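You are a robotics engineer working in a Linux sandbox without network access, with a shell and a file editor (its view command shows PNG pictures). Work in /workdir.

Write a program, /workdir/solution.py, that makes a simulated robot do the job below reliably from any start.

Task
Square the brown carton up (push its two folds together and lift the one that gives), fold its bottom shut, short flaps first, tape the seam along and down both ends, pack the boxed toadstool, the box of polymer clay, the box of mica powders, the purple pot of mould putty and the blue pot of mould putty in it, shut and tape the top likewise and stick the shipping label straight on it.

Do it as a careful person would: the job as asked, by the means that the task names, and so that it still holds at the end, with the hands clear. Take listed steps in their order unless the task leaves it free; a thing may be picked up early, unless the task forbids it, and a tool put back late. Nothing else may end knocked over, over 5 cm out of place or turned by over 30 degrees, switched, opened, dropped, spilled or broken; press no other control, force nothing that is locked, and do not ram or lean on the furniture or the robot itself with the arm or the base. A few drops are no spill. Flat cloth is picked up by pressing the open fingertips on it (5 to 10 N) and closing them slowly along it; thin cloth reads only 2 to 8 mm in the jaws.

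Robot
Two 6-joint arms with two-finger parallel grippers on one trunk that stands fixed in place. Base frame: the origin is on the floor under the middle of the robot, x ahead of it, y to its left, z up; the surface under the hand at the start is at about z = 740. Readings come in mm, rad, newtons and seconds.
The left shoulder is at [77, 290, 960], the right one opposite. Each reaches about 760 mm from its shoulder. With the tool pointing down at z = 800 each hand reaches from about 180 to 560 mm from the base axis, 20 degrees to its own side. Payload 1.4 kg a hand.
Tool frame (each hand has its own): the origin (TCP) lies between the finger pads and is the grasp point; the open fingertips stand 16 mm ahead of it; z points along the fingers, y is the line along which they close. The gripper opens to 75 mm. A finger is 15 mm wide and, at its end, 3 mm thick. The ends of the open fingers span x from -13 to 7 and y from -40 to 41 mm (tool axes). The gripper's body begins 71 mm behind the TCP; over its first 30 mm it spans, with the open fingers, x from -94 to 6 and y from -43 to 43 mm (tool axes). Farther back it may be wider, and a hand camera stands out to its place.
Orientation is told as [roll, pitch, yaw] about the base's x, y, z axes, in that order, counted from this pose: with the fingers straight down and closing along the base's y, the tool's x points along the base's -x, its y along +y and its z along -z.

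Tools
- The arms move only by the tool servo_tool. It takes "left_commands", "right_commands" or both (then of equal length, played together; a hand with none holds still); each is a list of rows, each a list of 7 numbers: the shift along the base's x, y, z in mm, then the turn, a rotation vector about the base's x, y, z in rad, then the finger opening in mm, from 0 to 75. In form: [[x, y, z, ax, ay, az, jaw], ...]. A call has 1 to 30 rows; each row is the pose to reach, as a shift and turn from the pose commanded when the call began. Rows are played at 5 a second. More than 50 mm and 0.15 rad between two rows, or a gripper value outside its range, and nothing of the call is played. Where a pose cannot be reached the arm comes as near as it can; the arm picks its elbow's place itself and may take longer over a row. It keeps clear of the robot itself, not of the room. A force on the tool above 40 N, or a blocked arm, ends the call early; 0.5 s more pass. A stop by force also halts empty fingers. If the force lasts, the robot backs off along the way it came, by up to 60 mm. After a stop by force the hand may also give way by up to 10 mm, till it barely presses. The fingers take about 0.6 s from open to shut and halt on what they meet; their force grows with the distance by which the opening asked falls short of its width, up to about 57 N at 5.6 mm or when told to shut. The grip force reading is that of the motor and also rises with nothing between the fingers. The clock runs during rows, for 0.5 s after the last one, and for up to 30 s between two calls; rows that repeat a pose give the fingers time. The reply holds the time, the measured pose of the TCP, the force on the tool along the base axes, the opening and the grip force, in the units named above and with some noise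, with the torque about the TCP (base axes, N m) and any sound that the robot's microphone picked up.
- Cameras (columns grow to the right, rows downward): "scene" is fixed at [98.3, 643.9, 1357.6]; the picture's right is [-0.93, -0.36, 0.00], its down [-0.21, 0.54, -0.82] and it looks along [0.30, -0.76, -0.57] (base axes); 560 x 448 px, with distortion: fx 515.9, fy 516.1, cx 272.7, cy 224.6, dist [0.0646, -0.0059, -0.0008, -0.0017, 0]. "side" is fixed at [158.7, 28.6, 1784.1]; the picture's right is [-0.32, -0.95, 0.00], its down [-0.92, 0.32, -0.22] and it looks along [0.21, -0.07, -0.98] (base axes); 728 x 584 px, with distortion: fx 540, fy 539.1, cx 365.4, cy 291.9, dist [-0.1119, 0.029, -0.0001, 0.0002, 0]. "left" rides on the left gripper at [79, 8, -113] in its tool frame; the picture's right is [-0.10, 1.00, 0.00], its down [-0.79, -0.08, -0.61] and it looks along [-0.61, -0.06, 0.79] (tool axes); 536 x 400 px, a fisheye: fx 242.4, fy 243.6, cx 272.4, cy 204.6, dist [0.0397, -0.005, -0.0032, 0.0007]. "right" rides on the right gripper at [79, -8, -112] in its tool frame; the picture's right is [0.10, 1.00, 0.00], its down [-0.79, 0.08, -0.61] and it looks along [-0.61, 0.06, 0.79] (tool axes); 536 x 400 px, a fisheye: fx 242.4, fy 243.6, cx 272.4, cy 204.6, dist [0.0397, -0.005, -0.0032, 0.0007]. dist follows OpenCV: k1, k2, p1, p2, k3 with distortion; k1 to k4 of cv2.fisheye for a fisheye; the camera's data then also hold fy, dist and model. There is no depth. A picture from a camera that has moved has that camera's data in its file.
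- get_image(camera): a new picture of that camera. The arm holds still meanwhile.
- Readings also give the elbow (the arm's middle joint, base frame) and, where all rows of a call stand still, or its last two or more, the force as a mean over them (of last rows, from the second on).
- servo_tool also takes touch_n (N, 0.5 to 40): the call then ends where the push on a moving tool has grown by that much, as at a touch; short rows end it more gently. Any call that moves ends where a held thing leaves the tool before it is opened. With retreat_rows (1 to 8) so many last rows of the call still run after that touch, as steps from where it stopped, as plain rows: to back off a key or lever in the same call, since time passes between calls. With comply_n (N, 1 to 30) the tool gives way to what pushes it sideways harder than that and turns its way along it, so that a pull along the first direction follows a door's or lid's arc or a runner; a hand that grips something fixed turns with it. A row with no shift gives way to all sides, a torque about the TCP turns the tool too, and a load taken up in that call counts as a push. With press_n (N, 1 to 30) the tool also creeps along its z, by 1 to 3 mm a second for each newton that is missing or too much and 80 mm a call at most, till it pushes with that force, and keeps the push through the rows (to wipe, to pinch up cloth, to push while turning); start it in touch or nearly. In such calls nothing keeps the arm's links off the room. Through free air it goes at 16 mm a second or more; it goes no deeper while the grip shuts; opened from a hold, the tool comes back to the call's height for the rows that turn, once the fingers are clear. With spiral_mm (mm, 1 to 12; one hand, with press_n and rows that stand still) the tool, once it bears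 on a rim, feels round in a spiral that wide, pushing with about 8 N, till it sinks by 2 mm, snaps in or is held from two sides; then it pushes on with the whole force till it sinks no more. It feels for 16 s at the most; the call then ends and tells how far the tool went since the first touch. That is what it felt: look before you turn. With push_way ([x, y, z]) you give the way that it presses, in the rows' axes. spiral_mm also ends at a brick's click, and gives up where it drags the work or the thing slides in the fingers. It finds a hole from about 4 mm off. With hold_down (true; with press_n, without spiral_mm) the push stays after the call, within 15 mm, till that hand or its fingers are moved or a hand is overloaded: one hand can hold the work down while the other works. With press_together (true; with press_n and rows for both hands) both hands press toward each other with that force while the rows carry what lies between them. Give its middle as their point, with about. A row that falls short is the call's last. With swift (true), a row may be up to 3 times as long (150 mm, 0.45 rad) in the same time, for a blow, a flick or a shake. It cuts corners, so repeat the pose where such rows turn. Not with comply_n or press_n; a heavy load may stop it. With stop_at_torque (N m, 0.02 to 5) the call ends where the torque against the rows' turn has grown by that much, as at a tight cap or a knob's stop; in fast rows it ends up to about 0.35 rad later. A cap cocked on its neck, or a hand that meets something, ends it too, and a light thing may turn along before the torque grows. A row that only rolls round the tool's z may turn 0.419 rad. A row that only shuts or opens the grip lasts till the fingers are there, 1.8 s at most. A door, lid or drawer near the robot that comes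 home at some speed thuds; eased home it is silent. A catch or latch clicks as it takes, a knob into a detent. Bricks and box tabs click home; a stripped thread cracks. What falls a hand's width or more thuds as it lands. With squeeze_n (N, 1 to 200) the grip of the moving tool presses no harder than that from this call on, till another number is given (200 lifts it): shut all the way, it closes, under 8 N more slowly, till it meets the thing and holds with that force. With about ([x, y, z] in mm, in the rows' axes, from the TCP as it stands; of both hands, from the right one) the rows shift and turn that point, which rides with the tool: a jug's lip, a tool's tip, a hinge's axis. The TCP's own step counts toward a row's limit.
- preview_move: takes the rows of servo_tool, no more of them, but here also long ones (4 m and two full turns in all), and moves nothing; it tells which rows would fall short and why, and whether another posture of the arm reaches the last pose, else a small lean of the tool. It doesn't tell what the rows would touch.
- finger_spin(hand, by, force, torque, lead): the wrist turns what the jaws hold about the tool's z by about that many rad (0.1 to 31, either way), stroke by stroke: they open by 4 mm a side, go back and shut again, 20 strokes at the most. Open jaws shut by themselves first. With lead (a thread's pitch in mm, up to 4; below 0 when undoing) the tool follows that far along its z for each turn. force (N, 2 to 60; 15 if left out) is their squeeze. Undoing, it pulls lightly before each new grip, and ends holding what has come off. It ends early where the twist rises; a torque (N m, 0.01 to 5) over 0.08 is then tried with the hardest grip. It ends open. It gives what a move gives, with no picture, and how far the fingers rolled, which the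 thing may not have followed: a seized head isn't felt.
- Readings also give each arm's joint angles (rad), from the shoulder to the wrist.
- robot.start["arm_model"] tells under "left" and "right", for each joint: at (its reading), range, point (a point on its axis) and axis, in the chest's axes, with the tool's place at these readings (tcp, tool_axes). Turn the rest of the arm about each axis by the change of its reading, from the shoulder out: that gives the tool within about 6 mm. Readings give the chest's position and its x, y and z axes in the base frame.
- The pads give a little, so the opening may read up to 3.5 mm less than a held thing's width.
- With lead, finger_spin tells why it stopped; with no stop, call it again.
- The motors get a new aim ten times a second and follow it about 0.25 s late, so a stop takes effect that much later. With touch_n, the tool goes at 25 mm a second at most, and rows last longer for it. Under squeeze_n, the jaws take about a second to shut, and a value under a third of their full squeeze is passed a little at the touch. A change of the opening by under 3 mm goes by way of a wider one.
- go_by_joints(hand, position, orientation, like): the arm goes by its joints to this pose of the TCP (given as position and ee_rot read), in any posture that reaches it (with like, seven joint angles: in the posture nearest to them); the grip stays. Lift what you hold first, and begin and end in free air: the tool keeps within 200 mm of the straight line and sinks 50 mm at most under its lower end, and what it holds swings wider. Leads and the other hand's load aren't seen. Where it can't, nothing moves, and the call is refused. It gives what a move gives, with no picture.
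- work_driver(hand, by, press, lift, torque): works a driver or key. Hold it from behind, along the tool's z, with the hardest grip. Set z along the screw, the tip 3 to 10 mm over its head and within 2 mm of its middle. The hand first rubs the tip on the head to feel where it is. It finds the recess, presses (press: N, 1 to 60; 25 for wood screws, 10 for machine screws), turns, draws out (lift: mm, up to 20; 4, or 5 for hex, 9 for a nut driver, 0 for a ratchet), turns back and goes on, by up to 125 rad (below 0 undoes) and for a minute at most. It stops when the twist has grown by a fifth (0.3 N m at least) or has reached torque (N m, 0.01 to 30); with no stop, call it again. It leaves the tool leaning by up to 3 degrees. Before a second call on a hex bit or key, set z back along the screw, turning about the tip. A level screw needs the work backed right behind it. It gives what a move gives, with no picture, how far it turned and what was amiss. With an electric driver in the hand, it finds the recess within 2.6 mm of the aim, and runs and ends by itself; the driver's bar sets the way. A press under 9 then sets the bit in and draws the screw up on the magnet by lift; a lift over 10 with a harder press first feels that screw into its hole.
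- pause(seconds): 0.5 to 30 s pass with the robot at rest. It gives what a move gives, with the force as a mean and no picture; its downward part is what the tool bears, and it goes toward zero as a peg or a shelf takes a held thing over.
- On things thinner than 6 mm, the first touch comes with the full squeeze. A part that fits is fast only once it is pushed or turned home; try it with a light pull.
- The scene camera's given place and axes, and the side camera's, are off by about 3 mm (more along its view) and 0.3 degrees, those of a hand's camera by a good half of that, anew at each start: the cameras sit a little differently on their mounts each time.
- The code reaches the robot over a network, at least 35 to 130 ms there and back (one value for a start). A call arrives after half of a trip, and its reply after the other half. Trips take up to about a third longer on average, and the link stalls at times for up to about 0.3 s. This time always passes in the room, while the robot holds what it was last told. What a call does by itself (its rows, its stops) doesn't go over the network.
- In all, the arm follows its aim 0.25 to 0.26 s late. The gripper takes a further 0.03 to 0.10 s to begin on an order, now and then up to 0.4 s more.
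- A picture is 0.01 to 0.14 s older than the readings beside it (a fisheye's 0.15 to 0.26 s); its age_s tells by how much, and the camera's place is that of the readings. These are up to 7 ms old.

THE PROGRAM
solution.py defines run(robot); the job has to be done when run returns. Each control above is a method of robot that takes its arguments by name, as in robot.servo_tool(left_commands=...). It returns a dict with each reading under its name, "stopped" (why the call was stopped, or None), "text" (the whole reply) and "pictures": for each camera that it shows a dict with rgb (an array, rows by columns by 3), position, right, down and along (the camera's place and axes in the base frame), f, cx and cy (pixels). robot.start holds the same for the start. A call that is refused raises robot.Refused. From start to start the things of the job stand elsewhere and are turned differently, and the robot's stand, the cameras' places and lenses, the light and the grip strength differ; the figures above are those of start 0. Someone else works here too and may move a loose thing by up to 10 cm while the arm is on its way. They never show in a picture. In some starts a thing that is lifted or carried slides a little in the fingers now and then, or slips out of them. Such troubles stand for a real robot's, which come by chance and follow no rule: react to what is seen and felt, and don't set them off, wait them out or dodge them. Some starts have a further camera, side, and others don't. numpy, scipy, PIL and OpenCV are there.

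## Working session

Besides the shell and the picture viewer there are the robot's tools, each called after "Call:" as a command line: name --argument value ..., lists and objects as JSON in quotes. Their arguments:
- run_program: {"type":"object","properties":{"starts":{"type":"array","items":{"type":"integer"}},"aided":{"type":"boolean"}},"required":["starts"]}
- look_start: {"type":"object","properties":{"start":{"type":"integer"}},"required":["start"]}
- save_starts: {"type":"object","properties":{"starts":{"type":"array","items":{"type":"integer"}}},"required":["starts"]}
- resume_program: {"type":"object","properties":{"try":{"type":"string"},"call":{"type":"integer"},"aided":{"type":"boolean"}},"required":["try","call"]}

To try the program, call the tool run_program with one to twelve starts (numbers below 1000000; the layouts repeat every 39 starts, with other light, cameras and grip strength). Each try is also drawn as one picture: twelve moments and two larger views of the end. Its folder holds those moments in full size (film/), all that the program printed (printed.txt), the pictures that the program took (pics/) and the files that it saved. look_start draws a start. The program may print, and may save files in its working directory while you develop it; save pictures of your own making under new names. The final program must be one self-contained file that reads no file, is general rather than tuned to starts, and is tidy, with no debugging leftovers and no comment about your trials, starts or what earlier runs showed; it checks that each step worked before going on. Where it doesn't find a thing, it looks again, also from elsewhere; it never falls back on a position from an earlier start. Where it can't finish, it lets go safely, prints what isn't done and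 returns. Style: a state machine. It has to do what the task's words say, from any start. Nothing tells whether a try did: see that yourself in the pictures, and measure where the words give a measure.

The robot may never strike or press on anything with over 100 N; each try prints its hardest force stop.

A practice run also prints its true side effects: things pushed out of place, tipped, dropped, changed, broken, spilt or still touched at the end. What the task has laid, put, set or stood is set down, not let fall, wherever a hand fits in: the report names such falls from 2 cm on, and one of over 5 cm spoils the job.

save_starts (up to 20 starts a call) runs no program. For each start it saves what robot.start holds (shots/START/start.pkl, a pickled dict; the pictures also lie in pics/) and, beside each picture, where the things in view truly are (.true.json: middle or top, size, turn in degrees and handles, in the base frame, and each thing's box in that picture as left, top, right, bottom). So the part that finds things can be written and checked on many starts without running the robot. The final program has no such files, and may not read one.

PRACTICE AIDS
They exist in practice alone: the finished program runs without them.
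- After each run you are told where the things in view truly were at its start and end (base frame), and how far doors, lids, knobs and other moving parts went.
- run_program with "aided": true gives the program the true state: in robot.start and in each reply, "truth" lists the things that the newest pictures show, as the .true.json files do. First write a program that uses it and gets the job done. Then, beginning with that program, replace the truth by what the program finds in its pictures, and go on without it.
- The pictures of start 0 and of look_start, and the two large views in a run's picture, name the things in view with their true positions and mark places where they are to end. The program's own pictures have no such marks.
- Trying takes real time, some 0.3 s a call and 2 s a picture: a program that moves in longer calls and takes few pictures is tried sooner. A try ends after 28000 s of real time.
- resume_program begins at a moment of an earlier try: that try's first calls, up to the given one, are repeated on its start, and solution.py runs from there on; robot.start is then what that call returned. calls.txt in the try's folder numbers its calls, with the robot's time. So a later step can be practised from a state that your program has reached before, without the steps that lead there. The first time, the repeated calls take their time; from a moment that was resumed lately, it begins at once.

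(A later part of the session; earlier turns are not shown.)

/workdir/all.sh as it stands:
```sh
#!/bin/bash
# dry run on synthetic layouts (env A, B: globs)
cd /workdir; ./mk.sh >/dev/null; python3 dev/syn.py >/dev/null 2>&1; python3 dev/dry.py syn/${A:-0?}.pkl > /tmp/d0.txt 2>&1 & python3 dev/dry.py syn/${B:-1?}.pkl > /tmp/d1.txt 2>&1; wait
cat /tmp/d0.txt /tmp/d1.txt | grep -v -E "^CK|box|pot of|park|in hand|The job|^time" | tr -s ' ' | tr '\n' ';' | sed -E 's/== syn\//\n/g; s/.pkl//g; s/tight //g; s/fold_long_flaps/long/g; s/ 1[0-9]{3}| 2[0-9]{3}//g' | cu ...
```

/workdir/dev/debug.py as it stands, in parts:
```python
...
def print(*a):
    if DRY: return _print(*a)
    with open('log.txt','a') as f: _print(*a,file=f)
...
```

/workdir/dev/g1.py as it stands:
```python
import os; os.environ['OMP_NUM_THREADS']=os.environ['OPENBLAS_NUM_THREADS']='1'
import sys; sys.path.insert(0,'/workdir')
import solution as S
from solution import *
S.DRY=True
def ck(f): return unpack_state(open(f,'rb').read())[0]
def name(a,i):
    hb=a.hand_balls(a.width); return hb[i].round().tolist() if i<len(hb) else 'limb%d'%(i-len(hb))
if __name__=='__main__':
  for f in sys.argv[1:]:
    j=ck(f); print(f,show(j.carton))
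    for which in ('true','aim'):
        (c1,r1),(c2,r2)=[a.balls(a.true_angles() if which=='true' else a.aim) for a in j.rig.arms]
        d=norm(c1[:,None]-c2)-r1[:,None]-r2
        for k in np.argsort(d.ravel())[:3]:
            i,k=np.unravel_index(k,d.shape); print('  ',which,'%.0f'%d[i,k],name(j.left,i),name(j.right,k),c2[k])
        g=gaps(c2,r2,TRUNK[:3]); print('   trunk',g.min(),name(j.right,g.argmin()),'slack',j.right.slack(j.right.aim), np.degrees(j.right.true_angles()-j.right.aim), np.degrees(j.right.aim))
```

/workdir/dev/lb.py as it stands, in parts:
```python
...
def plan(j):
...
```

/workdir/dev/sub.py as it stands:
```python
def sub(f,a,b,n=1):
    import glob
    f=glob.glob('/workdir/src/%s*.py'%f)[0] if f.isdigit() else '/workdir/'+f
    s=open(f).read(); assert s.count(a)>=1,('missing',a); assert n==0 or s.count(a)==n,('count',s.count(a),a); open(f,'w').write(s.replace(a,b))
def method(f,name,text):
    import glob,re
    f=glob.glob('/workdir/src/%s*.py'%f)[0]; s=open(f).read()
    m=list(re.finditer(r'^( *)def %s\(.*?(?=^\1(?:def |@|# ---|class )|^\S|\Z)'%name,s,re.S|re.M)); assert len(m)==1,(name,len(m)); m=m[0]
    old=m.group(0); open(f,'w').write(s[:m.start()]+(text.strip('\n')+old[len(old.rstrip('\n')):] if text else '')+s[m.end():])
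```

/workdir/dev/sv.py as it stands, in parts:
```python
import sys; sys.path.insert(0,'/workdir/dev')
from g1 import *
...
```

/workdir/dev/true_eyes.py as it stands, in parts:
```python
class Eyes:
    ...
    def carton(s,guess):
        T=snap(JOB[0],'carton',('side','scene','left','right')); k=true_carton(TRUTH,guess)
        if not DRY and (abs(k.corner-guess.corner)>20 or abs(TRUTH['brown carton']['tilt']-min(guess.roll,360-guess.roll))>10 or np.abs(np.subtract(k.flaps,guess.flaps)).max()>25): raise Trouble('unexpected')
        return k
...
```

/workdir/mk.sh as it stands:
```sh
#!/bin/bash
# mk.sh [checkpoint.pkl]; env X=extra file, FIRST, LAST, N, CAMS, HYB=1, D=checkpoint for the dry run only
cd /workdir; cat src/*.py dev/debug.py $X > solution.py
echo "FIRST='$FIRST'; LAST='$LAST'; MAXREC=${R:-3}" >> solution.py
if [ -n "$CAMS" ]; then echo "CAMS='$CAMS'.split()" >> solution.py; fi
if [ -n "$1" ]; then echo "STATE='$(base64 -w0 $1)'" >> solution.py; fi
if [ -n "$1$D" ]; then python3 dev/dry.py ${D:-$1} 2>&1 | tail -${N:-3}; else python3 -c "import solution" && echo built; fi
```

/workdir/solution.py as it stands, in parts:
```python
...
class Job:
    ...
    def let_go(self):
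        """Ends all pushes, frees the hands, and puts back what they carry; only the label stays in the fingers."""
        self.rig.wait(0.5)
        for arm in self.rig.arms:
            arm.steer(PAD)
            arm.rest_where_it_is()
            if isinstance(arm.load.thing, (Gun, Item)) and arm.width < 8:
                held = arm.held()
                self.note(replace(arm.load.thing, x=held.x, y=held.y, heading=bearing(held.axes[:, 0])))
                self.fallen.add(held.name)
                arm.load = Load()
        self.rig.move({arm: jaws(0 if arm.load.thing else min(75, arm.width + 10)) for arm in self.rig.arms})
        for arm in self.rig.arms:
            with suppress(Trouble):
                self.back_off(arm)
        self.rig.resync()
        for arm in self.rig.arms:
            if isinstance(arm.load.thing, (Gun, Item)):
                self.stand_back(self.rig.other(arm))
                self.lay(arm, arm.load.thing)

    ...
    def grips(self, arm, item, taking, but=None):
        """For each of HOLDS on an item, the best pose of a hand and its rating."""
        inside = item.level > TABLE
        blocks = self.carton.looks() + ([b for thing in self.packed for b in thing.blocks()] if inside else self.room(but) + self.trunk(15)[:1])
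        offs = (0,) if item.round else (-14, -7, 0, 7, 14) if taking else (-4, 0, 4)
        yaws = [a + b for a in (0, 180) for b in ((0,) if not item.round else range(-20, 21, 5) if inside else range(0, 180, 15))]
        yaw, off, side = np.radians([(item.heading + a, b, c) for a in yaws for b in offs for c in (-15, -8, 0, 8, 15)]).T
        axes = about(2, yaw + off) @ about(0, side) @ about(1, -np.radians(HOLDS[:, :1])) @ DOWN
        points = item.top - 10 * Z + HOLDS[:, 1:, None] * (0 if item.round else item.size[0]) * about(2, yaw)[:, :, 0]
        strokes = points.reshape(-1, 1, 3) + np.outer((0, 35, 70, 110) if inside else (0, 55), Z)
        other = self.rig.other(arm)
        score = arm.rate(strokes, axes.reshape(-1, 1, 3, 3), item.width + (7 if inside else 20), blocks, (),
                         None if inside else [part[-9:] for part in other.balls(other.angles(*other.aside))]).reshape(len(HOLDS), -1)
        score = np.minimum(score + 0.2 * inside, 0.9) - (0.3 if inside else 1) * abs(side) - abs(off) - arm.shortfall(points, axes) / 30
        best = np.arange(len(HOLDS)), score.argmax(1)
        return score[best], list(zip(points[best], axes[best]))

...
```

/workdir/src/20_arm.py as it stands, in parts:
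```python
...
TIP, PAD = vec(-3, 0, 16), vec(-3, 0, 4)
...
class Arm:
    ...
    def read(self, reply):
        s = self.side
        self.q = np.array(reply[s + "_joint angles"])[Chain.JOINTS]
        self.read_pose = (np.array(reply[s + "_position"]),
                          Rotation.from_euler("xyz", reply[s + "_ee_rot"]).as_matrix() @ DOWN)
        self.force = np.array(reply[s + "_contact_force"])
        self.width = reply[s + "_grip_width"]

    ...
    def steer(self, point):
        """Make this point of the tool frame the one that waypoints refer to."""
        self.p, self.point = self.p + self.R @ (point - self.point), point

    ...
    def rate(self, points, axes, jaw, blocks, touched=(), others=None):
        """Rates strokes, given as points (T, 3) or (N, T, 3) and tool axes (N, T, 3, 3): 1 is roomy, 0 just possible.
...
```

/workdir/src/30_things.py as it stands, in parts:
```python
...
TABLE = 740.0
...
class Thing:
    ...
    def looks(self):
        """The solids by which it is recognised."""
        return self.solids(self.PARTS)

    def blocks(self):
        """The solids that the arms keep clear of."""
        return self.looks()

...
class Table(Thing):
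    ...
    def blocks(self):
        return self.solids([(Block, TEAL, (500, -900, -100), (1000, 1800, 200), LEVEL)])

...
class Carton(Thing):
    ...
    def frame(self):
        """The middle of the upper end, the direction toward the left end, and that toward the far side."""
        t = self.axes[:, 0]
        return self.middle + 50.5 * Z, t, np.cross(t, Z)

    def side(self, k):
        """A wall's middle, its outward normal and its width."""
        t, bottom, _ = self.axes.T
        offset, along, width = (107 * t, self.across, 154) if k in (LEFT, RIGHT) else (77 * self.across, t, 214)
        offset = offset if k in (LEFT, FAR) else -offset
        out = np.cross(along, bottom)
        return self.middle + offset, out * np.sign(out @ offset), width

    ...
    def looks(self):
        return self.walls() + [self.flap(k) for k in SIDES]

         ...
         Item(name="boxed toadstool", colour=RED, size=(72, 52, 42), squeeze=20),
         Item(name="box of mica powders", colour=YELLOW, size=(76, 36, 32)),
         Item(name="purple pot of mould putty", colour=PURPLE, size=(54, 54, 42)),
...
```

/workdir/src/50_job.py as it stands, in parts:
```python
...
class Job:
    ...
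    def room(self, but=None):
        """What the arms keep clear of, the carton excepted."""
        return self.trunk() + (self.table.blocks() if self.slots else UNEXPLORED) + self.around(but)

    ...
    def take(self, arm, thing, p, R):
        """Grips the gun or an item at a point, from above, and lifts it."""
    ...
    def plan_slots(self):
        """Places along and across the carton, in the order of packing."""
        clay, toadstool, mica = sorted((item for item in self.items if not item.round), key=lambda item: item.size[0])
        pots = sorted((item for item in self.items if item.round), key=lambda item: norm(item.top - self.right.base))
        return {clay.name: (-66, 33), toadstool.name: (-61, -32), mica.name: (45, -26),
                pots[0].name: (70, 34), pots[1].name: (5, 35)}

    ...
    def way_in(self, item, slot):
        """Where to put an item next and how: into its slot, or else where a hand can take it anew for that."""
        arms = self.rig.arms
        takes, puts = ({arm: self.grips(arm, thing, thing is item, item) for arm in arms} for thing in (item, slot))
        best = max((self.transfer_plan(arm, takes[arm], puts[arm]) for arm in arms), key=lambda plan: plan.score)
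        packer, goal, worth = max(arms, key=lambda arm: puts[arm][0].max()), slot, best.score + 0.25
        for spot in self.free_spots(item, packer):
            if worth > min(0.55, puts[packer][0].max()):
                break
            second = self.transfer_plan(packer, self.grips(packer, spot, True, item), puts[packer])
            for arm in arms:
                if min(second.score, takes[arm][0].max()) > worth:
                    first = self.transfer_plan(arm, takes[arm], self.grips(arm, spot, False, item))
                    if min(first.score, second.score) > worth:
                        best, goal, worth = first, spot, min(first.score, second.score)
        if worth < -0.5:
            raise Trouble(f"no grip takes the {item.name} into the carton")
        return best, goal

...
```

```bash
cd /workdir && grep -B4 -A1 "passed its limit" runs/091_start113/log.txt | cut -c1-150 | head -7; cat > /tmp/e.py <<'E'
import sys; sys.path.insert(0,'/workdir/dev')
from sub import *
sub('50','mica.name: (45, -26)','mica.name: (32, -26)')
sub('50','slot, best.score + 0.25','slot, best.score + 0.25 * (best.score > 0.12)')
E
python3 /tmp/e.py; ./mk.sh; cat > /tmp/t.py <<'E'
import sys,glob,re; sys.path.insert(0,'/workdir/dev')
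from g1 import *
for run in sys.argv[1:]:
    txt=open(f'runs/{run}/log.txt').read(); out=[]; seen=set()
    for n,name in re.findall(r'CK (\d+) pack t=\d+\n([a-z ]+) (?:left|right)',txt):
        if name in seen: continue
        seen.add(name); j=self=ck(f'runs/{run}/ck_{n}.pkl'); j.slots['box of mica powders']=(32,-26)
        item = next(item for name in self.slots for item in self.items if item.name == name)
        (along, across), (top, t, n) = self.slots[item.name], self.carton.frame()
        x, y, _ = top + along * t + across * n
        slot=replace(item, x=x, y=y, heading=self.carton.heading, level=TABLE + 8); s=''
        for pt in (TIP,PAD):
            for a in j.rig.arms: a.steer(pt)
            try: plan,goal=j.way_in(item,slot)
            except Trouble: s+='NONE '; continue
            a=plan.arm; a.steer(PAD)
            tk=a.rate(plan.take[0][None],plan.take[1][None,None],item.width+20,j.room(item))[0]
            pu=a.rate(plan.put[0]+np.outer((0,35,70),Z),plan.put[1][None,None],item.width+7,j.carton.looks()+[b for k in j.packed for b in k.blocks()])[0] if goal is slot else 9
            s+='%s%.1f,%s '%(a.side[0],tk,'%.2f'%pu if pu<9 else 'via')
        out.append(s)
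    print(run[9:],'| '.join(out),flush=True)
E
(python3 /tmp/t.py 091_start89 092_start130 091_start113 & python3 /tmp/t.py 092_start128 092_start122 092_start117; wait)
```

```text
63 pack toadstool - guess - err NONE 10/24/0% 
64 find carton r270(432,-126,126)c87[-18,-10,-10,-6] guess (5,3,-1,0,0,0,0,2) err - 230/320/1% 
CK 442 pack t=827
box of mica powders right 0.49 [ 384.2 -105.   780. ] [ 0.4  0.5 -0.7] [-0.3  0.5 -0.8]
pack: stopped in row 23 (right hand): the force on the tool passed its limit at 40 N (the readings are from after the stop); the commanded pose is now
TROUBLE [('pack', 2063), ('take', 1791), ('go', 1377), ('follow', 503), ('play', 542)] stopped in r the force on the tool passed its limit at 40 N (th
65 trouble   l(0,0,0)w75 r(0,0,0)w60 
builtTraceback (most recent call last):
  File "/tmp/t.py", line 21, in <module>
    print(run[9:],'| '.join(out),flush=True)
    ~~~~~^^^^^^^^^^^^^^^^^^^^^^^^^^^^^^^^^^^
TypeError: print() got an unexpected keyword argument 'flush'
Traceback (most recent call last):
  File "/tmp/t.py", line 21, in <module>
    print(run[9:],'| '.join(out),flush=True)
    ~~~~~^^^^^^^^^^^^^^^^^^^^^^^^^^^^^^^^^^^
TypeError: print() got an unexpected keyword argument 'flush'
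```

```bash
cd /workdir && sed -i 's/,flush=True//' /tmp/t.py; (python3 /tmp/t.py 091_start89 092_start130 091_start113 & python3 /tmp/t.py 092_start128 092_start122 092_start117; wait); grep -A12 "passed its limit" runs/091_start113/log.txt | grep -E "powders|purple|blue" | cut -c1-110
```

```text
89 l0.5,0.10 l0.9,0.34 | l1.1,-0.06 l1.1,0.49 | l1.0,via l1.0,via | r1.1,-0.52 r1.1,-0.28 | l1.0,via l1.0,via 
130 l1.0,0.19 l1.0,0.35 | l1.1,-0.68 l1.1,-0.13 | l1.1,via l1.1,via | r1.0,-0.17 r1.0,-0.17 | l1.1,via l1.1,via 
113 l0.2,0.25 l1.0,0.35 | l1.0,-0.68 l1.0,-0.13 | l1.0,via r1.0,0.17 | r0.9,0.02 r1.0,0.08 | r1.1,0.39 r1.1,0.48 
128 l0.8,0.14 l1.0,0.34 | l1.1,-1.03 r1.0,-0.12 | l1.0,via l1.0,via | r1.0,-0.18 r1.0,0.08 | l1.0,via l1.0,via 
122 l1.0,0.28 l1.0,0.35 | l1.1,-0.46 l1.1,-0.02 | l0.4,via l0.9,via | r1.0,-0.04 r1.0,0.18 | l1.0,via l1.0,via 
117 l0.4,0.30 l1.0,0.34 | l1.1,-0.68 l1.1,-0.13 | l1.1,via r0.6,0.18 | r1.1,0.08 r1.1,0.08 | r1.0,0.32 r1.0,0.32 
68 recover powders (552,127,58) guess (11,-3,9,0) err - 66/73/0% 
69 recover purple (238,98,0) guess (-2,-1,0,0) err - 23/35/0% 
70 recover blue (328,211,0) guess (0,0,0,0) err - 39/48/2% 
box of mica powders right 0.47 [ 384.5 -106.2  780. ] [ 0.5  0.4 -0.7] [-0.3  0.5 -0.8]
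72 confirm powders - guess - err NONE 22/64/5% 
pack: the box of mica powders has moved
```

```bash
cd /workdir; cat > /tmp/e.py <<'E'
import sys; sys.path.insert(0,'/workdir/dev')
from sub import *
sub('50','''        inside = item.level > TABLE
        blocks = self.carton.looks()''','''        arm.steer(PAD)
        inside = item.level > TABLE
        blocks = self.carton.looks()''')
E
python3 /tmp/e.py; ./all.sh >/dev/null 2>&1; cat /tmp/d0.txt /tmp/d1.txt | grep -E "^==|^box|pot of|^[a-z_]+: |^Not|^The job" | sed -E 's/ \[.*//; s/^(box|purple|blue).* (l|r)(eft|ight) /\2/' | tr '\n' ' ' | sed 's/== syn./\n/g'; echo; cat final.sh; ./final.sh; wc solution.py; grep -n -E "DEBUG|snap\(|HEARD|SUPPORT|print\(" solution.py; awk 'length>135' solution.py | wc -l; python3 -m pyflakes solution.py 2>&1 | head; head -20 solution.py
```

```text
00.pkl l0.44 l0.11 r0.27 r0.31 r0.55 The job is done. 
01.pkl l0.44 l0.10 l0.45 r0.43 r0.31 l0.90 r0.45 The job is done. 
02.pkl l0.48 l0.07 l0.76 r0.47 r0.31 l0.90 r0.45 The job is done. 
03.pkl l0.48 l0.11 l0.84 r0.49 r0.31 l0.90 r0.51 The job is done. 
04.pkl r0.46 l0.11 l0.90 r0.49 r0.31 l0.90 r0.51 The job is done. 
05.pkl l0.48 l0.11 l0.84 r0.44 r0.31 l0.90 r0.51 The job is done. 
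06.pkl l0.46 r0.11 r0.39 r0.31 r0.49 The job is done. 
07.pkl r0.48 l0.08 r0.43 r0.31 l0.78 r0.51 The job is done. 
08.pkl r0.41 l0.11 r0.23 r0.31 l0.90 r0.50 The job is done. 
09.pkl l0.48 l0.09 l0.66 r0.49 r0.31 r0.41 The job is done. 
10.pkl l0.40 l0.11 l0.60 r0.49 r0.31 r0.48 The job is done. 
11.pkl l0.44 r0.09 l0.90 r0.47 r0.31 l0.90 r0.44 The job is done. 
12.pkl l0.48 l0.11 l0.70 r0.47 r0.31 r0.29 The job is done. 
13.pkl l0.48 l0.11 l0.72 r0.47 r0.31 l0.90 r0.44 The job is done. 
14.pkl l0.47 r0.01 l0.90 r0.49 r0.31 l0.90 r0.51 The job is done. 
15.pkl r0.41 l0.78 r0.07 l0.78 r0.45 r0.30 r0.33 The job is done. 
16.pkl l0.48 l0.11 r0.43 r0.31 r0.22 The job is done. 
17.pkl r0.45 r0.11 r0.27 r0.31 r0.49 The job is done. 
18.pkl l0.44 r0.09 l0.90 r0.44 r0.31 l0.90 r0.51 The job is done. 
19.pkl l0.41 r0.10 l0.59 r0.47 r0.31 l0.90 r0.44 The job is done. 
#!/bin/bash
cd /workdir; cat src/*.py | grep -v '# DEBUG$' > solution.py; python3 -c "import solution" && python3 -m pyflakes solution.py 2>/dev/null; wc -l solution.py
2191 solution.py
  2191  14605 115669 solution.py
1257:                print(f"{state.__name__}: {trouble}")
1259:        print("Not done: " + ", ".join(self.undone()) if self.undone() else "The job is done.")
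4
python3.13: No module named pyflakes
import math
from collections import Counter, namedtuple
from contextlib import suppress
from copy import copy
from dataclasses import dataclass, field, replace
from functools import cached_property

import cv2
import numpy as np
from scipy.spatial.distance import cdist
from scipy.spatial.transform import Rotation, Slerp

X, Y, Z = LEVEL = np.eye(3)
DOWN = np.diag([-1.0, 1.0, -1.0])
NO_PUSH = np.zeros(3)
RANDOM = np.random.default_rng(0)


class Trouble(Exception):
    """A step did not work out."""
```

```bash
cd /workdir && cat > /tmp/e.py <<'E'
import sys; sys.path.insert(0,'/workdir/dev')
from sub import *
sub('50','''        packer, goal, worth = max(arms, key=lambda arm: puts[arm][0].max()), slot, best.score + 0.25 * (best.score > 0.12)
''','''        packer, goal = max(arms, key=lambda arm: puts[arm][0].max()), slot
        worth = best.score + (0.25 if best.score > 0.15 else 0.1)
''')
sub('10','''import math
''','''"""Squares a carton up, shuts and tapes its bottom, packs it, shuts and tapes its top, and labels it.

Job is the state machine. Before it stand the geometry, the arms, the shapes of the things, and the vision that lays
those shapes on the pictures. Lengths are in mm and forces in N; joint angles are in rad, all other angles in degrees."""
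import math
''')
E
python3 /tmp/e.py; N=3 D=runs/092_start130/ck_453.pkl ./mk.sh | cut -c1-100; cp -r src old/src_v14; ./final.sh; python3 - <<'E'
import ast,builtins
t=ast.parse(open('/workdir/solution.py').read())
d=set(dir(builtins))
for n in ast.walk(t):
    if isinstance(n,ast.Name) and not isinstance(n.ctx,ast.Load): d.add(n.id)
    if isinstance(n,(ast.FunctionDef,ast.ClassDef)): d.add(n.name)
    if isinstance(n,ast.arg): d.add(n.arg)
    if isinstance(n,ast.alias): d.add(n.asname or n.name)
    if isinstance(n,ast.ExceptHandler): d.add(n.name)
u={n.id for n in ast.walk(t) if isinstance(n,ast.Name) and isinstance(n.ctx,ast.Load)}
print('undefined',u-d); u|={n.attr for n in ast.walk(t) if isinstance(n,ast.Attribute) and isinstance(n.ctx,ast.Load)}
print('unused',(d-set(dir(builtins)))-u,{n.attr for n in ast.walk(t) if isinstance(n,ast.Attribute)}-u)
E
```

```text
CK 697 None t=643
The job is done.
time 643 cpu 18
2196 solution.py
undefined set()
unused {'_', '__init__'} set()
```

Call:
run_program --starts '[169,165,158,159,164,166,170,172,174,176,177,178]'

```text
start 169: the program ran to its end; ended at 1653 s after 928 calls; force stops 0; side effects: none; picture: runs/093_start169/film.png
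truly, at the start (base frame, mm): boxed toadstool middle [523.0, 158.0, 761.0], turned 6.0 degrees; brown carton inside top [478.0, 1.0, 818.0], turned -104.0 degrees; box of polymer clay middle [652.0, 172.0, 757.0], turned 32.0 degrees; box of mica powders middle [511.0, 276.0, 756.0], turned -39.0 degrees; pot of mould putty middle [412.0, 246.0, 761.0], turned -110.0 degrees; pot of mould putty middle [395.0, 355.0, 761.0], turned -168.0 degrees; shipping label middle [712.0, -186.0, 815.0], turned -120.0 degrees; brown carton back bottom flap middle [400.0, -134.0, 751.0], turned to 0.0 degrees (shut 90.0, open 0.0); brown carton right bottom flap middle [396.0, -164.0, 744.0], turned to -0.0 degrees (shut 90.0, open 0.0); brown carton front bottom flap middle [435.0, 12.0, 742.0], turned to 0.0 degrees (shut 90.0, open 0.0); brown carton left bottom flap middle [446.0, 40.0, 748.0], turned to 0.0 degrees (shut 90.0, open 0.0); brown carton back wall middle [486.0, -155.0, 751.0], turned to 178.0 degrees (shut 90.0, open 0.0); brown carton right wall middle [479.0, -184.0, 744.0], turned to 2.0 degrees (shut 90.0, open 0.0); brown carton left wall middle [528.0, 20.0, 748.0], turned to 2.0 degrees (shut 90.0, open 0.0); brown carton back top flap middle [572.0, -176.0, 751.0], turned to 0.0 degrees (shut 90.0, open 0.0); brown carton front top flap middle [608.0, -30.0, 742.0], turned to 0.0 degrees (shut 90.0, open 0.0)
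truly, at the end (base frame, mm): brown carton middle [514.0, 16.0, 792.0], turned -49.0 degrees; shipping label middle [480.0, -18.0, 845.0], turned -140.0 degrees; brown carton left top flap middle [413.0, 16.0, 839.0], turned to 89.7 degrees (shut 90.0, open 0.0); brown carton right top flap middle [502.0, -89.0, 839.0], turned to 89.7 degrees (shut 90.0, open 0.0); brown carton front top flap middle [485.0, -9.0, 843.0], turned to 89.9 degrees (shut 90.0, open 0.0); brown carton back top flap middle [430.0, -63.0, 843.0], turned to 89.9 degrees (shut 90.0, open 0.0); brown carton left wall middle [387.0, 44.0, 792.0], turned to 88.3 degrees (shut 90.0, open 0.0); brown carton right wall middle [527.0, -117.0, 792.0], turned to 88.3 degrees (shut 90.0, open 0.0); brown carton back wall middle [401.0, -88.0, 792.0], turned to 91.7 degrees (shut 90.0, open 0.0); red tape gun middle [464.0, -334.0, 769.0], turned 0.0 degrees; brown carton back bottom flap middle [430.0, -63.0, 742.0], turned to 90.0 degrees (shut 90.0, open 0.0); label feeder middle [735.0, -199.0, 777.0], turned -120.0 degrees; leaflet middle [840.0, 118.0, 873.0], turned -89.0 degrees
truly, parts that move: brown carton back bottom flap turns from 90 (shut) to 0 (open) degrees: 0 at the start, -16.8 to 90.3 on the way, 90 at the end; brown carton right bottom flap turns from 90 (shut) to 0 (open) degrees: -0 at the start, -2 to 140.1 on the way, 89.7 at the end; brown carton front bottom flap turns from 90 (shut) to 0 (open) degrees: 0 at the start, -5 to 90.3 on the way, 90 at the end; brown carton left bottom flap turns from 90 (shut) to 0 (open) degrees: 0 at the start, 0 to 152.9 on the way, 89.7 at the end; brown carton back wall turns from 90 (shut) to 0 (open) degrees: 178 at the start, 45 to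 178 on the way, 91.7 at the end; brown carton right wall turns from 90 (shut) to 0 (open) degrees: 2 at the start, 2 to 135 on the way, 88.3 at the end; brown carton left wall turns from 90 (shut) to 0 (open) degrees: 2 at the start, 2 to 135 on the way, 88.3 at the end; brown carton back top flap turns from 90 (shut) to 0 (open) degrees: 0 at the start, -8.2 to 90.3 on the way, 89.9 at the end
The job is done.

start 165: the program ran to its end; ended at 1800 s after 1055 calls; force stops 0; side effects: none; picture: runs/093_start165/film.png
truly, at the start (base frame, mm): brown carton middle [383.0, -53.0, 742.0], turned -87.0 degrees; boxed toadstool middle [448.0, 262.0, 761.0], turned 85.0 degrees; brown carton inside top [339.0, -55.0, 818.0], turned -87.0 degrees; box of polymer clay middle [533.0, 253.0, 757.0], turned 92.0 degrees; box of mica powders middle [514.0, 154.0, 756.0], turned -89.0 degrees; pot of mould putty middle [313.0, 126.0, 761.0], turned 2.0 degrees; pot of mould putty middle [294.0, 224.0, 761.0], turned -163.0 degrees; shipping label middle [663.0, -246.0, 815.0], turned -99.0 degrees; red tape gun middle [365.0, -391.0, 769.0], turned 27.0 degrees; brown carton right bottom flap middle [308.0, -237.0, 744.0], turned to -0.0 degrees (shut 90.0, open 0.0); brown carton back bottom flap middle [303.0, -207.0, 751.0], turned to 0.0 degrees (shut 90.0, open 0.0); brown carton back wall middle [391.0, -203.0, 751.0], turned to 178.0 degrees (shut 90.0, open 0.0); brown carton back top flap middle [480.0, -198.0, 751.0], turned to 0.0 degrees (shut 90.0, open 0.0); short wall middle [495.0, -725.0, 785.0], turned -90.0 degrees; short wall middle [537.0, -725.0, 785.0], turned -90.0 degrees
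truly, at the end (base frame, mm): brown carton middle [482.0, -49.0, 792.0], turned -47.0 degrees; shipping label middle [448.0, -80.0, 845.0], turned -138.0 degrees; brown carton front top flap middle [454.0, -75.0, 843.0], turned to 90.1 degrees (shut 90.0, open 0.0); brown carton left top flap middle [381.0, -52.0, 839.0], turned to 89.8 degrees (shut 90.0, open 0.0); red tape gun middle [366.0, -390.0, 769.0], turned 26.0 degrees; brown carton back top flap middle [400.0, -131.0, 843.0], turned to 89.9 degrees (shut 90.0, open 0.0); brown carton left wall middle [354.0, -25.0, 792.0], turned to 88.2 degrees (shut 90.0, open 0.0); brown carton right top flap middle [473.0, -154.0, 839.0], turned to 89.8 degrees (shut 90.0, open 0.0); brown carton right wall middle [500.0, -182.0, 792.0], turned to 88.2 degrees (shut 90.0, open 0.0); brown carton back wall middle [372.0, -157.0, 792.0], turned to 91.8 degrees (shut 90.0, open 0.0); leaflet middle [724.0, 70.0, 873.0], turned -90.0 degrees; label feeder middle [689.0, -250.0, 777.0], turned -99.0 degrees; short wall middle [495.0, -725.0, 785.0], turned -90.0 degrees; short wall middle [537.0, -725.0, 785.0], turned -90.0 degrees; long wall middle [579.0, -725.0, 785.0], turned -90.0 degrees; wall rack middle [558.0, -725.0, 750.0], turned -90.0 degrees
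truly, parts that move: brown carton right bottom flap turns from 90 (shut) to 0 (open) degrees: -0 at the start, -0 to 132.8 on the way, 89.7 at the end; brown carton back bottom flap turns from 90 (shut) to 0 (open) degrees: 0 at the start, -20.6 to 90.3 on the way, 90 at the end; brown carton back wall turns from 90 (shut) to 0 (open) degrees: 178 at the start, 45 to 178 on the way, 91.8 at the end; brown carton back top flap turns from 90 (shut) to 0 (open) degrees: 0 at the start, -7.5 to 90.3 on the way, 89.9 at the end; brown carton left bottom flap turns from 90 (shut) to 0 (open) degrees: 0 at the start, 0 to 153.1 on the way, 89.7 at the end; brown carton left wall turns from 90 (shut) to 0 (open) degrees: 2 at the start, 2 to 135 on the way, 88.2 at the end; brown carton left top flap turns from 90 (shut) to 0 (open) degrees: 0 at the start, -8.9 to 130 on the way, 89.8 at the end; brown carton front bottom flap turns from 90 (shut) to 0 (open) degrees: 0 at the start, -2.6 to 90.3 on the way, 90 at the end
pack: stopped in row 10 (left hand): the held thing left the tool; the commanded pose is now the measured one
pack: the box of polymer clay has moved
tape: stopped in row 1 (right hand): the held thing left the tool; the commanded pose is now the measured one
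The job is done.

start 158: the program ran to its end; ended at 1586 s after 911 calls; force stops 0; side effects: none; picture: runs/093_start158/film.png
truly, at the start (base frame, mm): brown carton middle [453.0, -98.0, 742.0], turned -82.0 degrees; boxed toadstool middle [638.0, -21.0, 761.0], turned -34.0 degrees; brown carton inside top [409.0, -104.0, 818.0], turned -82.0 degrees; box of polymer clay middle [551.0, 150.0, 757.0], turned -157.0 degrees; box of mica powders middle [658.0, 172.0, 756.0], turned -167.0 degrees; pot of mould putty middle [450.0, 161.0, 761.0], turned 159.0 degrees; pot of mould putty middle [406.0, 258.0, 761.0], turned -162.0 degrees; shipping label middle [788.0, -309.0, 815.0], turned -59.0 degrees; brown carton front bottom flap middle [365.0, -111.0, 742.0], turned to 0.0 degrees (shut 90.0, open 0.0); brown carton back bottom flap middle [386.0, -259.0, 751.0], turned to 0.0 degrees (shut 90.0, open 0.0); brown carton left bottom flap middle [364.0, -80.0, 748.0], turned to 0.0 degrees (shut 90.0, open 0.0); brown carton back wall middle [474.0, -246.0, 751.0], turned to 178.0 degrees (shut 90.0, open 0.0); brown carton left wall middle [448.0, -68.0, 748.0], turned to 2.0 degrees (shut 90.0, open 0.0); brown carton front top flap middle [541.0, -85.0, 742.0], turned to 0.0 degrees (shut 90.0, open 0.0); brown carton left top flap middle [532.0, -56.0, 748.0], turned to 0.0 degrees (shut 90.0, open 0.0); brown carton back top flap middle [562.0, -234.0, 751.0], turned to 0.0 degrees (shut 90.0, open 0.0)
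truly, at the end (base frame, mm): brown carton middle [526.0, -36.0, 792.0], turned -42.0 degrees; shipping label middle [501.0, -71.0, 845.0], turned 48.0 degrees; brown carton right top flap middle [527.0, -141.0, 839.0], turned to 89.9 degrees (shut 90.0, open 0.0); brown carton back top flap middle [452.0, -125.0, 843.0], turned to 89.9 degrees (shut 90.0, open 0.0); brown carton front top flap middle [500.0, -64.0, 843.0], turned to 90.2 degrees (shut 90.0, open 0.0); brown carton back wall middle [427.0, -153.0, 792.0], turned to 91.9 degrees (shut 90.0, open 0.0); brown carton right wall middle [556.0, -166.0, 792.0], turned to 88.1 degrees (shut 90.0, open 0.0); brown carton left top flap middle [426.0, -48.0, 839.0], turned to 89.9 degrees (shut 90.0, open 0.0); brown carton left wall middle [397.0, -23.0, 792.0], turned to 88.1 degrees (shut 90.0, open 0.0); red tape gun middle [460.0, -486.0, 769.0], turned -1.0 degrees; leaflet middle [839.0, 42.0, 873.0], turned -92.0 degrees; label feeder middle [811.0, -295.0, 777.0], turned -59.0 degrees
truly, parts that move: brown carton front bottom flap turns from 90 (shut) to 0 (open) degrees: 0 at the start, -4.1 to 90.3 on the way, 90 at the end; brown carton back bottom flap turns from 90 (shut) to 0 (open) degrees: 0 at the start, -20.6 to 90.3 on the way, 90 at the end; brown carton left bottom flap turns from 90 (shut) to 0 (open) degrees: 0 at the start, 0 to 153.5 on the way, 89.7 at the end; brown carton back wall turns from 90 (shut) to 0 (open) degrees: 178 at the start, 45 to 178 on the way, 91.9 at the end; brown carton left wall turns from 90 (shut) to 0 (open) degrees: 2 at the start, 2 to 135 on the way, 88.1 at the end; brown carton front top flap turns from 90 (shut) to 0 (open) degrees: 0 at the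 start, -23.9 to 90.3 on the way, 90.2 at the end; brown carton left top flap turns from 90 (shut) to 0 (open) degrees: 0 at the start, -14 to 130.1 on the way, 89.9 at the end; brown carton back top flap turns from 90 (shut) to 0 (open) degrees: 0 at the start, -6.1 to 90.3 on the way, 89.9 at the end
The job is done.

start 159: the program ran to its end; ended at 1525 s after 876 calls; force stops 0; side effects: none; picture: runs/093_start159/film.png
truly, at the start (base frame, mm): brown carton middle [454.0, -55.0, 742.0], turned -109.0 degrees; boxed toadstool middle [372.0, 129.0, 761.0], turned -9.0 degrees; brown carton inside top [411.0, -40.0, 818.0], turned -109.0 degrees; box of polymer clay middle [295.0, 237.0, 757.0], turned 101.0 degrees; box of mica powders middle [521.0, 131.0, 756.0], turned 147.0 degrees; pot of mould putty middle [392.0, 237.0, 761.0], turned 87.0 degrees; pot of mould putty middle [539.0, 247.0, 761.0], turned -63.0 degrees; shipping label middle [684.0, -383.0, 815.0], turned -68.0 degrees; red tape gun middle [364.0, -416.0, 769.0], turned 5.0 degrees; brown carton left bottom flap middle [383.0, 1.0, 748.0], turned to 0.0 degrees (shut 90.0, open 0.0); brown carton front bottom flap middle [370.0, -26.0, 742.0], turned to 0.0 degrees (shut 90.0, open 0.0); brown carton right wall middle [395.0, -225.0, 744.0], turned to 2.0 degrees (shut 90.0, open 0.0); brown carton right bottom flap middle [315.0, -197.0, 744.0], turned to -0.0 degrees (shut 90.0, open 0.0); brown carton back wall middle [405.0, -196.0, 751.0], turned to 178.0 degrees (shut 90.0, open 0.0); brown carton back bottom flap middle [321.0, -167.0, 751.0], turned to 0.0 degrees (shut 90.0, open 0.0); brown carton left wall middle [463.0, -26.0, 748.0], turned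 to 2.0 degrees (shut 90.0, open 0.0)
truly, at the end (base frame, mm): brown carton middle [492.0, -47.0, 792.0], turned -45.0 degrees; shipping label middle [464.0, -79.0, 845.0], turned 44.0 degrees; brown carton right top flap middle [486.0, -152.0, 839.0], turned to 89.9 degrees (shut 90.0, open 0.0); brown carton back top flap middle [413.0, -131.0, 843.0], turned to 89.9 degrees (shut 90.0, open 0.0); brown carton front top flap middle [465.0, -74.0, 843.0], turned to 90.2 degrees (shut 90.0, open 0.0); brown carton right wall middle [514.0, -179.0, 792.0], turned to 88.3 degrees (shut 90.0, open 0.0); brown carton left top flap middle [391.0, -53.0, 839.0], turned to 89.9 degrees (shut 90.0, open 0.0); brown carton back wall middle [386.0, -158.0, 792.0], turned to 91.7 degrees (shut 90.0, open 0.0); brown carton left wall middle [363.0, -27.0, 792.0], turned to 88.3 degrees (shut 90.0, open 0.0); red tape gun middle [365.0, -418.0, 769.0], turned 4.0 degrees; leaflet middle [704.0, 61.0, 873.0], turned -90.0 degrees; label feeder middle [708.0, -373.0, 777.0], turned -68.0 degrees
truly, parts that move: brown carton left bottom flap turns from 90 (shut) to 0 (open) degrees: 0 at the start, 0 to 156 on the way, 89.7 at the end; brown carton front bottom flap turns from 90 (shut) to 0 (open) degrees: 0 at the start, -3.7 to 90.3 on the way, 90 at the end; brown carton right wall turns from 90 (shut) to 0 (open) degrees: 2 at the start, 2 to 135 on the way, 88.3 at the end; brown carton right bottom flap turns from 90 (shut) to 0 (open) degrees: -0 at the start, -0.3 to 133 on the way, 89.7 at the end; brown carton back wall turns from 90 (shut) to 0 (open) degrees: 178 at the start, 45 to 178 on the way, 91.7 at the end; brown carton back bottom flap turns from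 90 (shut) to 0 (open) degrees: 0 at the start, -18 to 90.3 on the way, 90 at the end; brown carton left wall turns from 90 (shut) to 0 (open) degrees: 2 at the start, 2 to 135 on the way, 88.3 at the end; brown carton back top flap turns from 90 (shut) to 0 (open) degrees: 0 at the start, -7.8 to 90.3 on the way, 89.9 at the end
The job is done.

start 164: the program ran to its end; ended at 1510 s after 890 calls; force stops 0; side effects: none; picture: runs/093_start164/film.png
truly, at the start (base frame, mm): brown carton middle [401.0, -41.0, 742.0], turned -70.0 degrees; boxed toadstool middle [539.0, 222.0, 761.0], turned -120.0 degrees; brown carton inside top [359.0, -57.0, 818.0], turned -70.0 degrees; box of polymer clay middle [344.0, 150.0, 757.0], turned 118.0 degrees; box of mica powders middle [575.0, 76.0, 756.0], turned -100.0 degrees; pot of mould putty middle [436.0, 182.0, 761.0], turned 30.0 degrees; pot of mould putty middle [299.0, 251.0, 761.0], turned -52.0 degrees; shipping label middle [705.0, -348.0, 815.0], turned -92.0 degrees; brown carton left wall middle [391.0, -13.0, 748.0], turned to 2.0 degrees (shut 90.0, open 0.0); brown carton left bottom flap middle [311.0, -42.0, 748.0], turned to 0.0 degrees (shut 90.0, open 0.0); brown carton left top flap middle [470.0, 16.0, 748.0], turned to 0.0 degrees (shut 90.0, open 0.0); brown carton front bottom flap middle [318.0, -72.0, 742.0], turned to 0.0 degrees (shut 90.0, open 0.0); brown carton front top flap middle [484.0, -11.0, 742.0], turned to 0.0 degrees (shut 90.0, open 0.0); red tape gun middle [485.0, -404.0, 769.0], turned 9.0 degrees; brown carton right bottom flap middle [383.0, -240.0, 744.0], turned to -0.0 degrees (shut 90.0, open 0.0); brown carton back bottom flap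 middle [369.0, -213.0, 751.0], turned to 0.0 degrees (shut 90.0, open 0.0)
truly, at the end (base frame, mm): brown carton middle [472.0, -64.0, 792.0], turned -51.0 degrees; shipping label middle [439.0, -97.0, 845.0], turned 39.0 degrees; brown carton left top flap middle [370.0, -60.0, 839.0], turned to 89.9 degrees (shut 90.0, open 0.0); brown carton front top flap middle [442.0, -88.0, 843.0], turned to 90.2 degrees (shut 90.0, open 0.0); brown carton right top flap middle [456.0, -168.0, 839.0], turned to 89.9 degrees (shut 90.0, open 0.0); brown carton back top flap middle [384.0, -140.0, 843.0], turned to 89.9 degrees (shut 90.0, open 0.0); brown carton left wall middle [346.0, -31.0, 792.0], turned to 88.6 degrees (shut 90.0, open 0.0); brown carton right wall middle [481.0, -197.0, 792.0], turned to 88.6 degrees (shut 90.0, open 0.0); brown carton back wall middle [355.0, -164.0, 792.0], turned to 91.4 degrees (shut 90.0, open 0.0); red tape gun middle [489.0, -405.0, 769.0], turned 9.0 degrees; leaflet middle [773.0, 14.0, 873.0], turned -86.0 degrees; label feeder middle [731.0, -349.0, 777.0], turned -92.0 degrees
truly, parts that move: brown carton left wall turns from 90 (shut) to 0 (open) degrees: 2 at the start, 2 to 135 on the way, 88.6 at the end; brown carton left bottom flap turns from 90 (shut) to 0 (open) degrees: 0 at the start, 0 to 155.9 on the way, 89.7 at the end; brown carton left top flap turns from 90 (shut) to 0 (open) degrees: 0 at the start, -8.9 to 130 on the way, 89.9 at the end; brown carton front bottom flap turns from 90 (shut) to 0 (open) degrees: 0 at the start, -5.7 to 90.3 on the way, 90 at the end; brown carton front top flap turns from 90 (shut) to 0 (open) degrees: 0 at the start, -10.8 to 90.3 on the way, 90.2 at the end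; brown carton right bottom flap turns from 90 (shut) to 0 (open) degrees: -0 at the start, -0.4 to 138.4 on the way, 89.7 at the end; brown carton back bottom flap turns from 90 (shut) to 0 (open) degrees: 0 at the start, -21.8 to 90.3 on the way, 90 at the end; brown carton back wall turns from 90 (shut) to 0 (open) degrees: 178 at the start, 45 to 178 on the way, 91.4 at the end
pack: the blue pot of mould putty has slid in the fingers
The job is done.

start 166: the program ran to its end; ended at 1449 s after 826 calls; force stops 0; side effects: none; picture: runs/093_start166/film.png
truly, at the start (base frame, mm): brown carton middle [455.0, -65.0, 742.0], turned -90.0 degrees; boxed toadstool middle [478.0, 121.0, 761.0], turned -112.0 degrees; brown carton inside top [410.0, -65.0, 818.0], turned -90.0 degrees; box of polymer clay middle [451.0, 240.0, 757.0], turned 36.0 degrees; box of mica powders middle [631.0, 55.0, 756.0], turned 113.0 degrees; pot of mould putty middle [311.0, 111.0, 761.0], turned -69.0 degrees; pot of mould putty middle [314.0, 203.0, 761.0], turned 28.0 degrees; shipping label middle [625.0, -385.0, 815.0], turned -90.0 degrees; red tape gun middle [419.0, -478.0, 769.0], turned 6.0 degrees; brown carton left bottom flap middle [370.0, -35.0, 748.0], turned to 0.0 degrees (shut 90.0, open 0.0); brown carton left wall middle [455.0, -35.0, 748.0], turned to 2.0 degrees (shut 90.0, open 0.0); brown carton front bottom flap middle [366.0, -65.0, 742.0], turned to 0.0 degrees (shut 90.0, open 0.0); brown carton back bottom flap middle [366.0, -215.0, 751.0], turned to 0.0 degrees (shut 90.0, open 0.0); brown carton left top flap middle [540.0, -35.0, 748.0], turned to 0.0 degrees (shut 90.0, open 0.0); brown carton right wall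 middle [455.0, -245.0, 744.0], turned to 2.0 degrees (shut 90.0, open 0.0); brown carton back wall middle [455.0, -215.0, 751.0], turned to 178.0 degrees (shut 90.0, open 0.0)
truly, at the end (base frame, mm): brown carton middle [483.0, -53.0, 792.0], turned -44.0 degrees; shipping label middle [455.0, -86.0, 845.0], turned 46.0 degrees; brown carton front top flap middle [457.0, -80.0, 843.0], turned to 90.2 degrees (shut 90.0, open 0.0); brown carton left top flap middle [383.0, -60.0, 839.0], turned to 89.9 degrees (shut 90.0, open 0.0); brown carton right top flap middle [480.0, -158.0, 839.0], turned to 89.9 degrees (shut 90.0, open 0.0); brown carton back top flap middle [406.0, -138.0, 843.0], turned to 89.9 degrees (shut 90.0, open 0.0); brown carton left wall middle [355.0, -34.0, 792.0], turned to 88.3 degrees (shut 90.0, open 0.0); brown carton right wall middle [507.0, -184.0, 792.0], turned to 88.3 degrees (shut 90.0, open 0.0); brown carton back wall middle [379.0, -165.0, 792.0], turned to 91.7 degrees (shut 90.0, open 0.0); red tape gun middle [421.0, -483.0, 769.0], turned 5.0 degrees; label feeder middle [651.0, -385.0, 777.0], turned -90.0 degrees; leaflet middle [774.0, 20.0, 873.0], turned -90.0 degrees
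truly, parts that move: brown carton left bottom flap turns from 90 (shut) to 0 (open) degrees: 0 at the start, 0 to 147.3 on the way, 89.7 at the end; brown carton left wall turns from 90 (shut) to 0 (open) degrees: 2 at the start, 2 to 135 on the way, 88.3 at the end; brown carton front bottom flap turns from 90 (shut) to 0 (open) degrees: 0 at the start, -2.7 to 90.3 on the way, 90 at the end; brown carton back bottom flap turns from 90 (shut) to 0 (open) degrees: 0 at the start, -19.5 to 90.3 on the way, 90 at the end; brown carton left top flap turns from 90 (shut) to 0 (open) degrees: 0 at the start, -14.4 to 130 on the way, 89.9 at the end; brown carton right wall turns from 90 (shut) to 0 (open) degrees: 2 at the start, 2 to 135 on the way, 88.3 at the end; brown carton back wall turns from 90 (shut) to 0 (open) degrees: 178 at the start, 45 to 178 on the way, 91.7 at the end; brown carton right top flap turns from 90 (shut) to 0 (open) degrees: -0 at the start, -13.6 to 130.1 on the way, 89.9 at the end
The job is done.

start 170: the program ran to its end; ended at 1796 s after 1061 calls; force stops 0; side effects: none; picture: runs/093_start170/film.png
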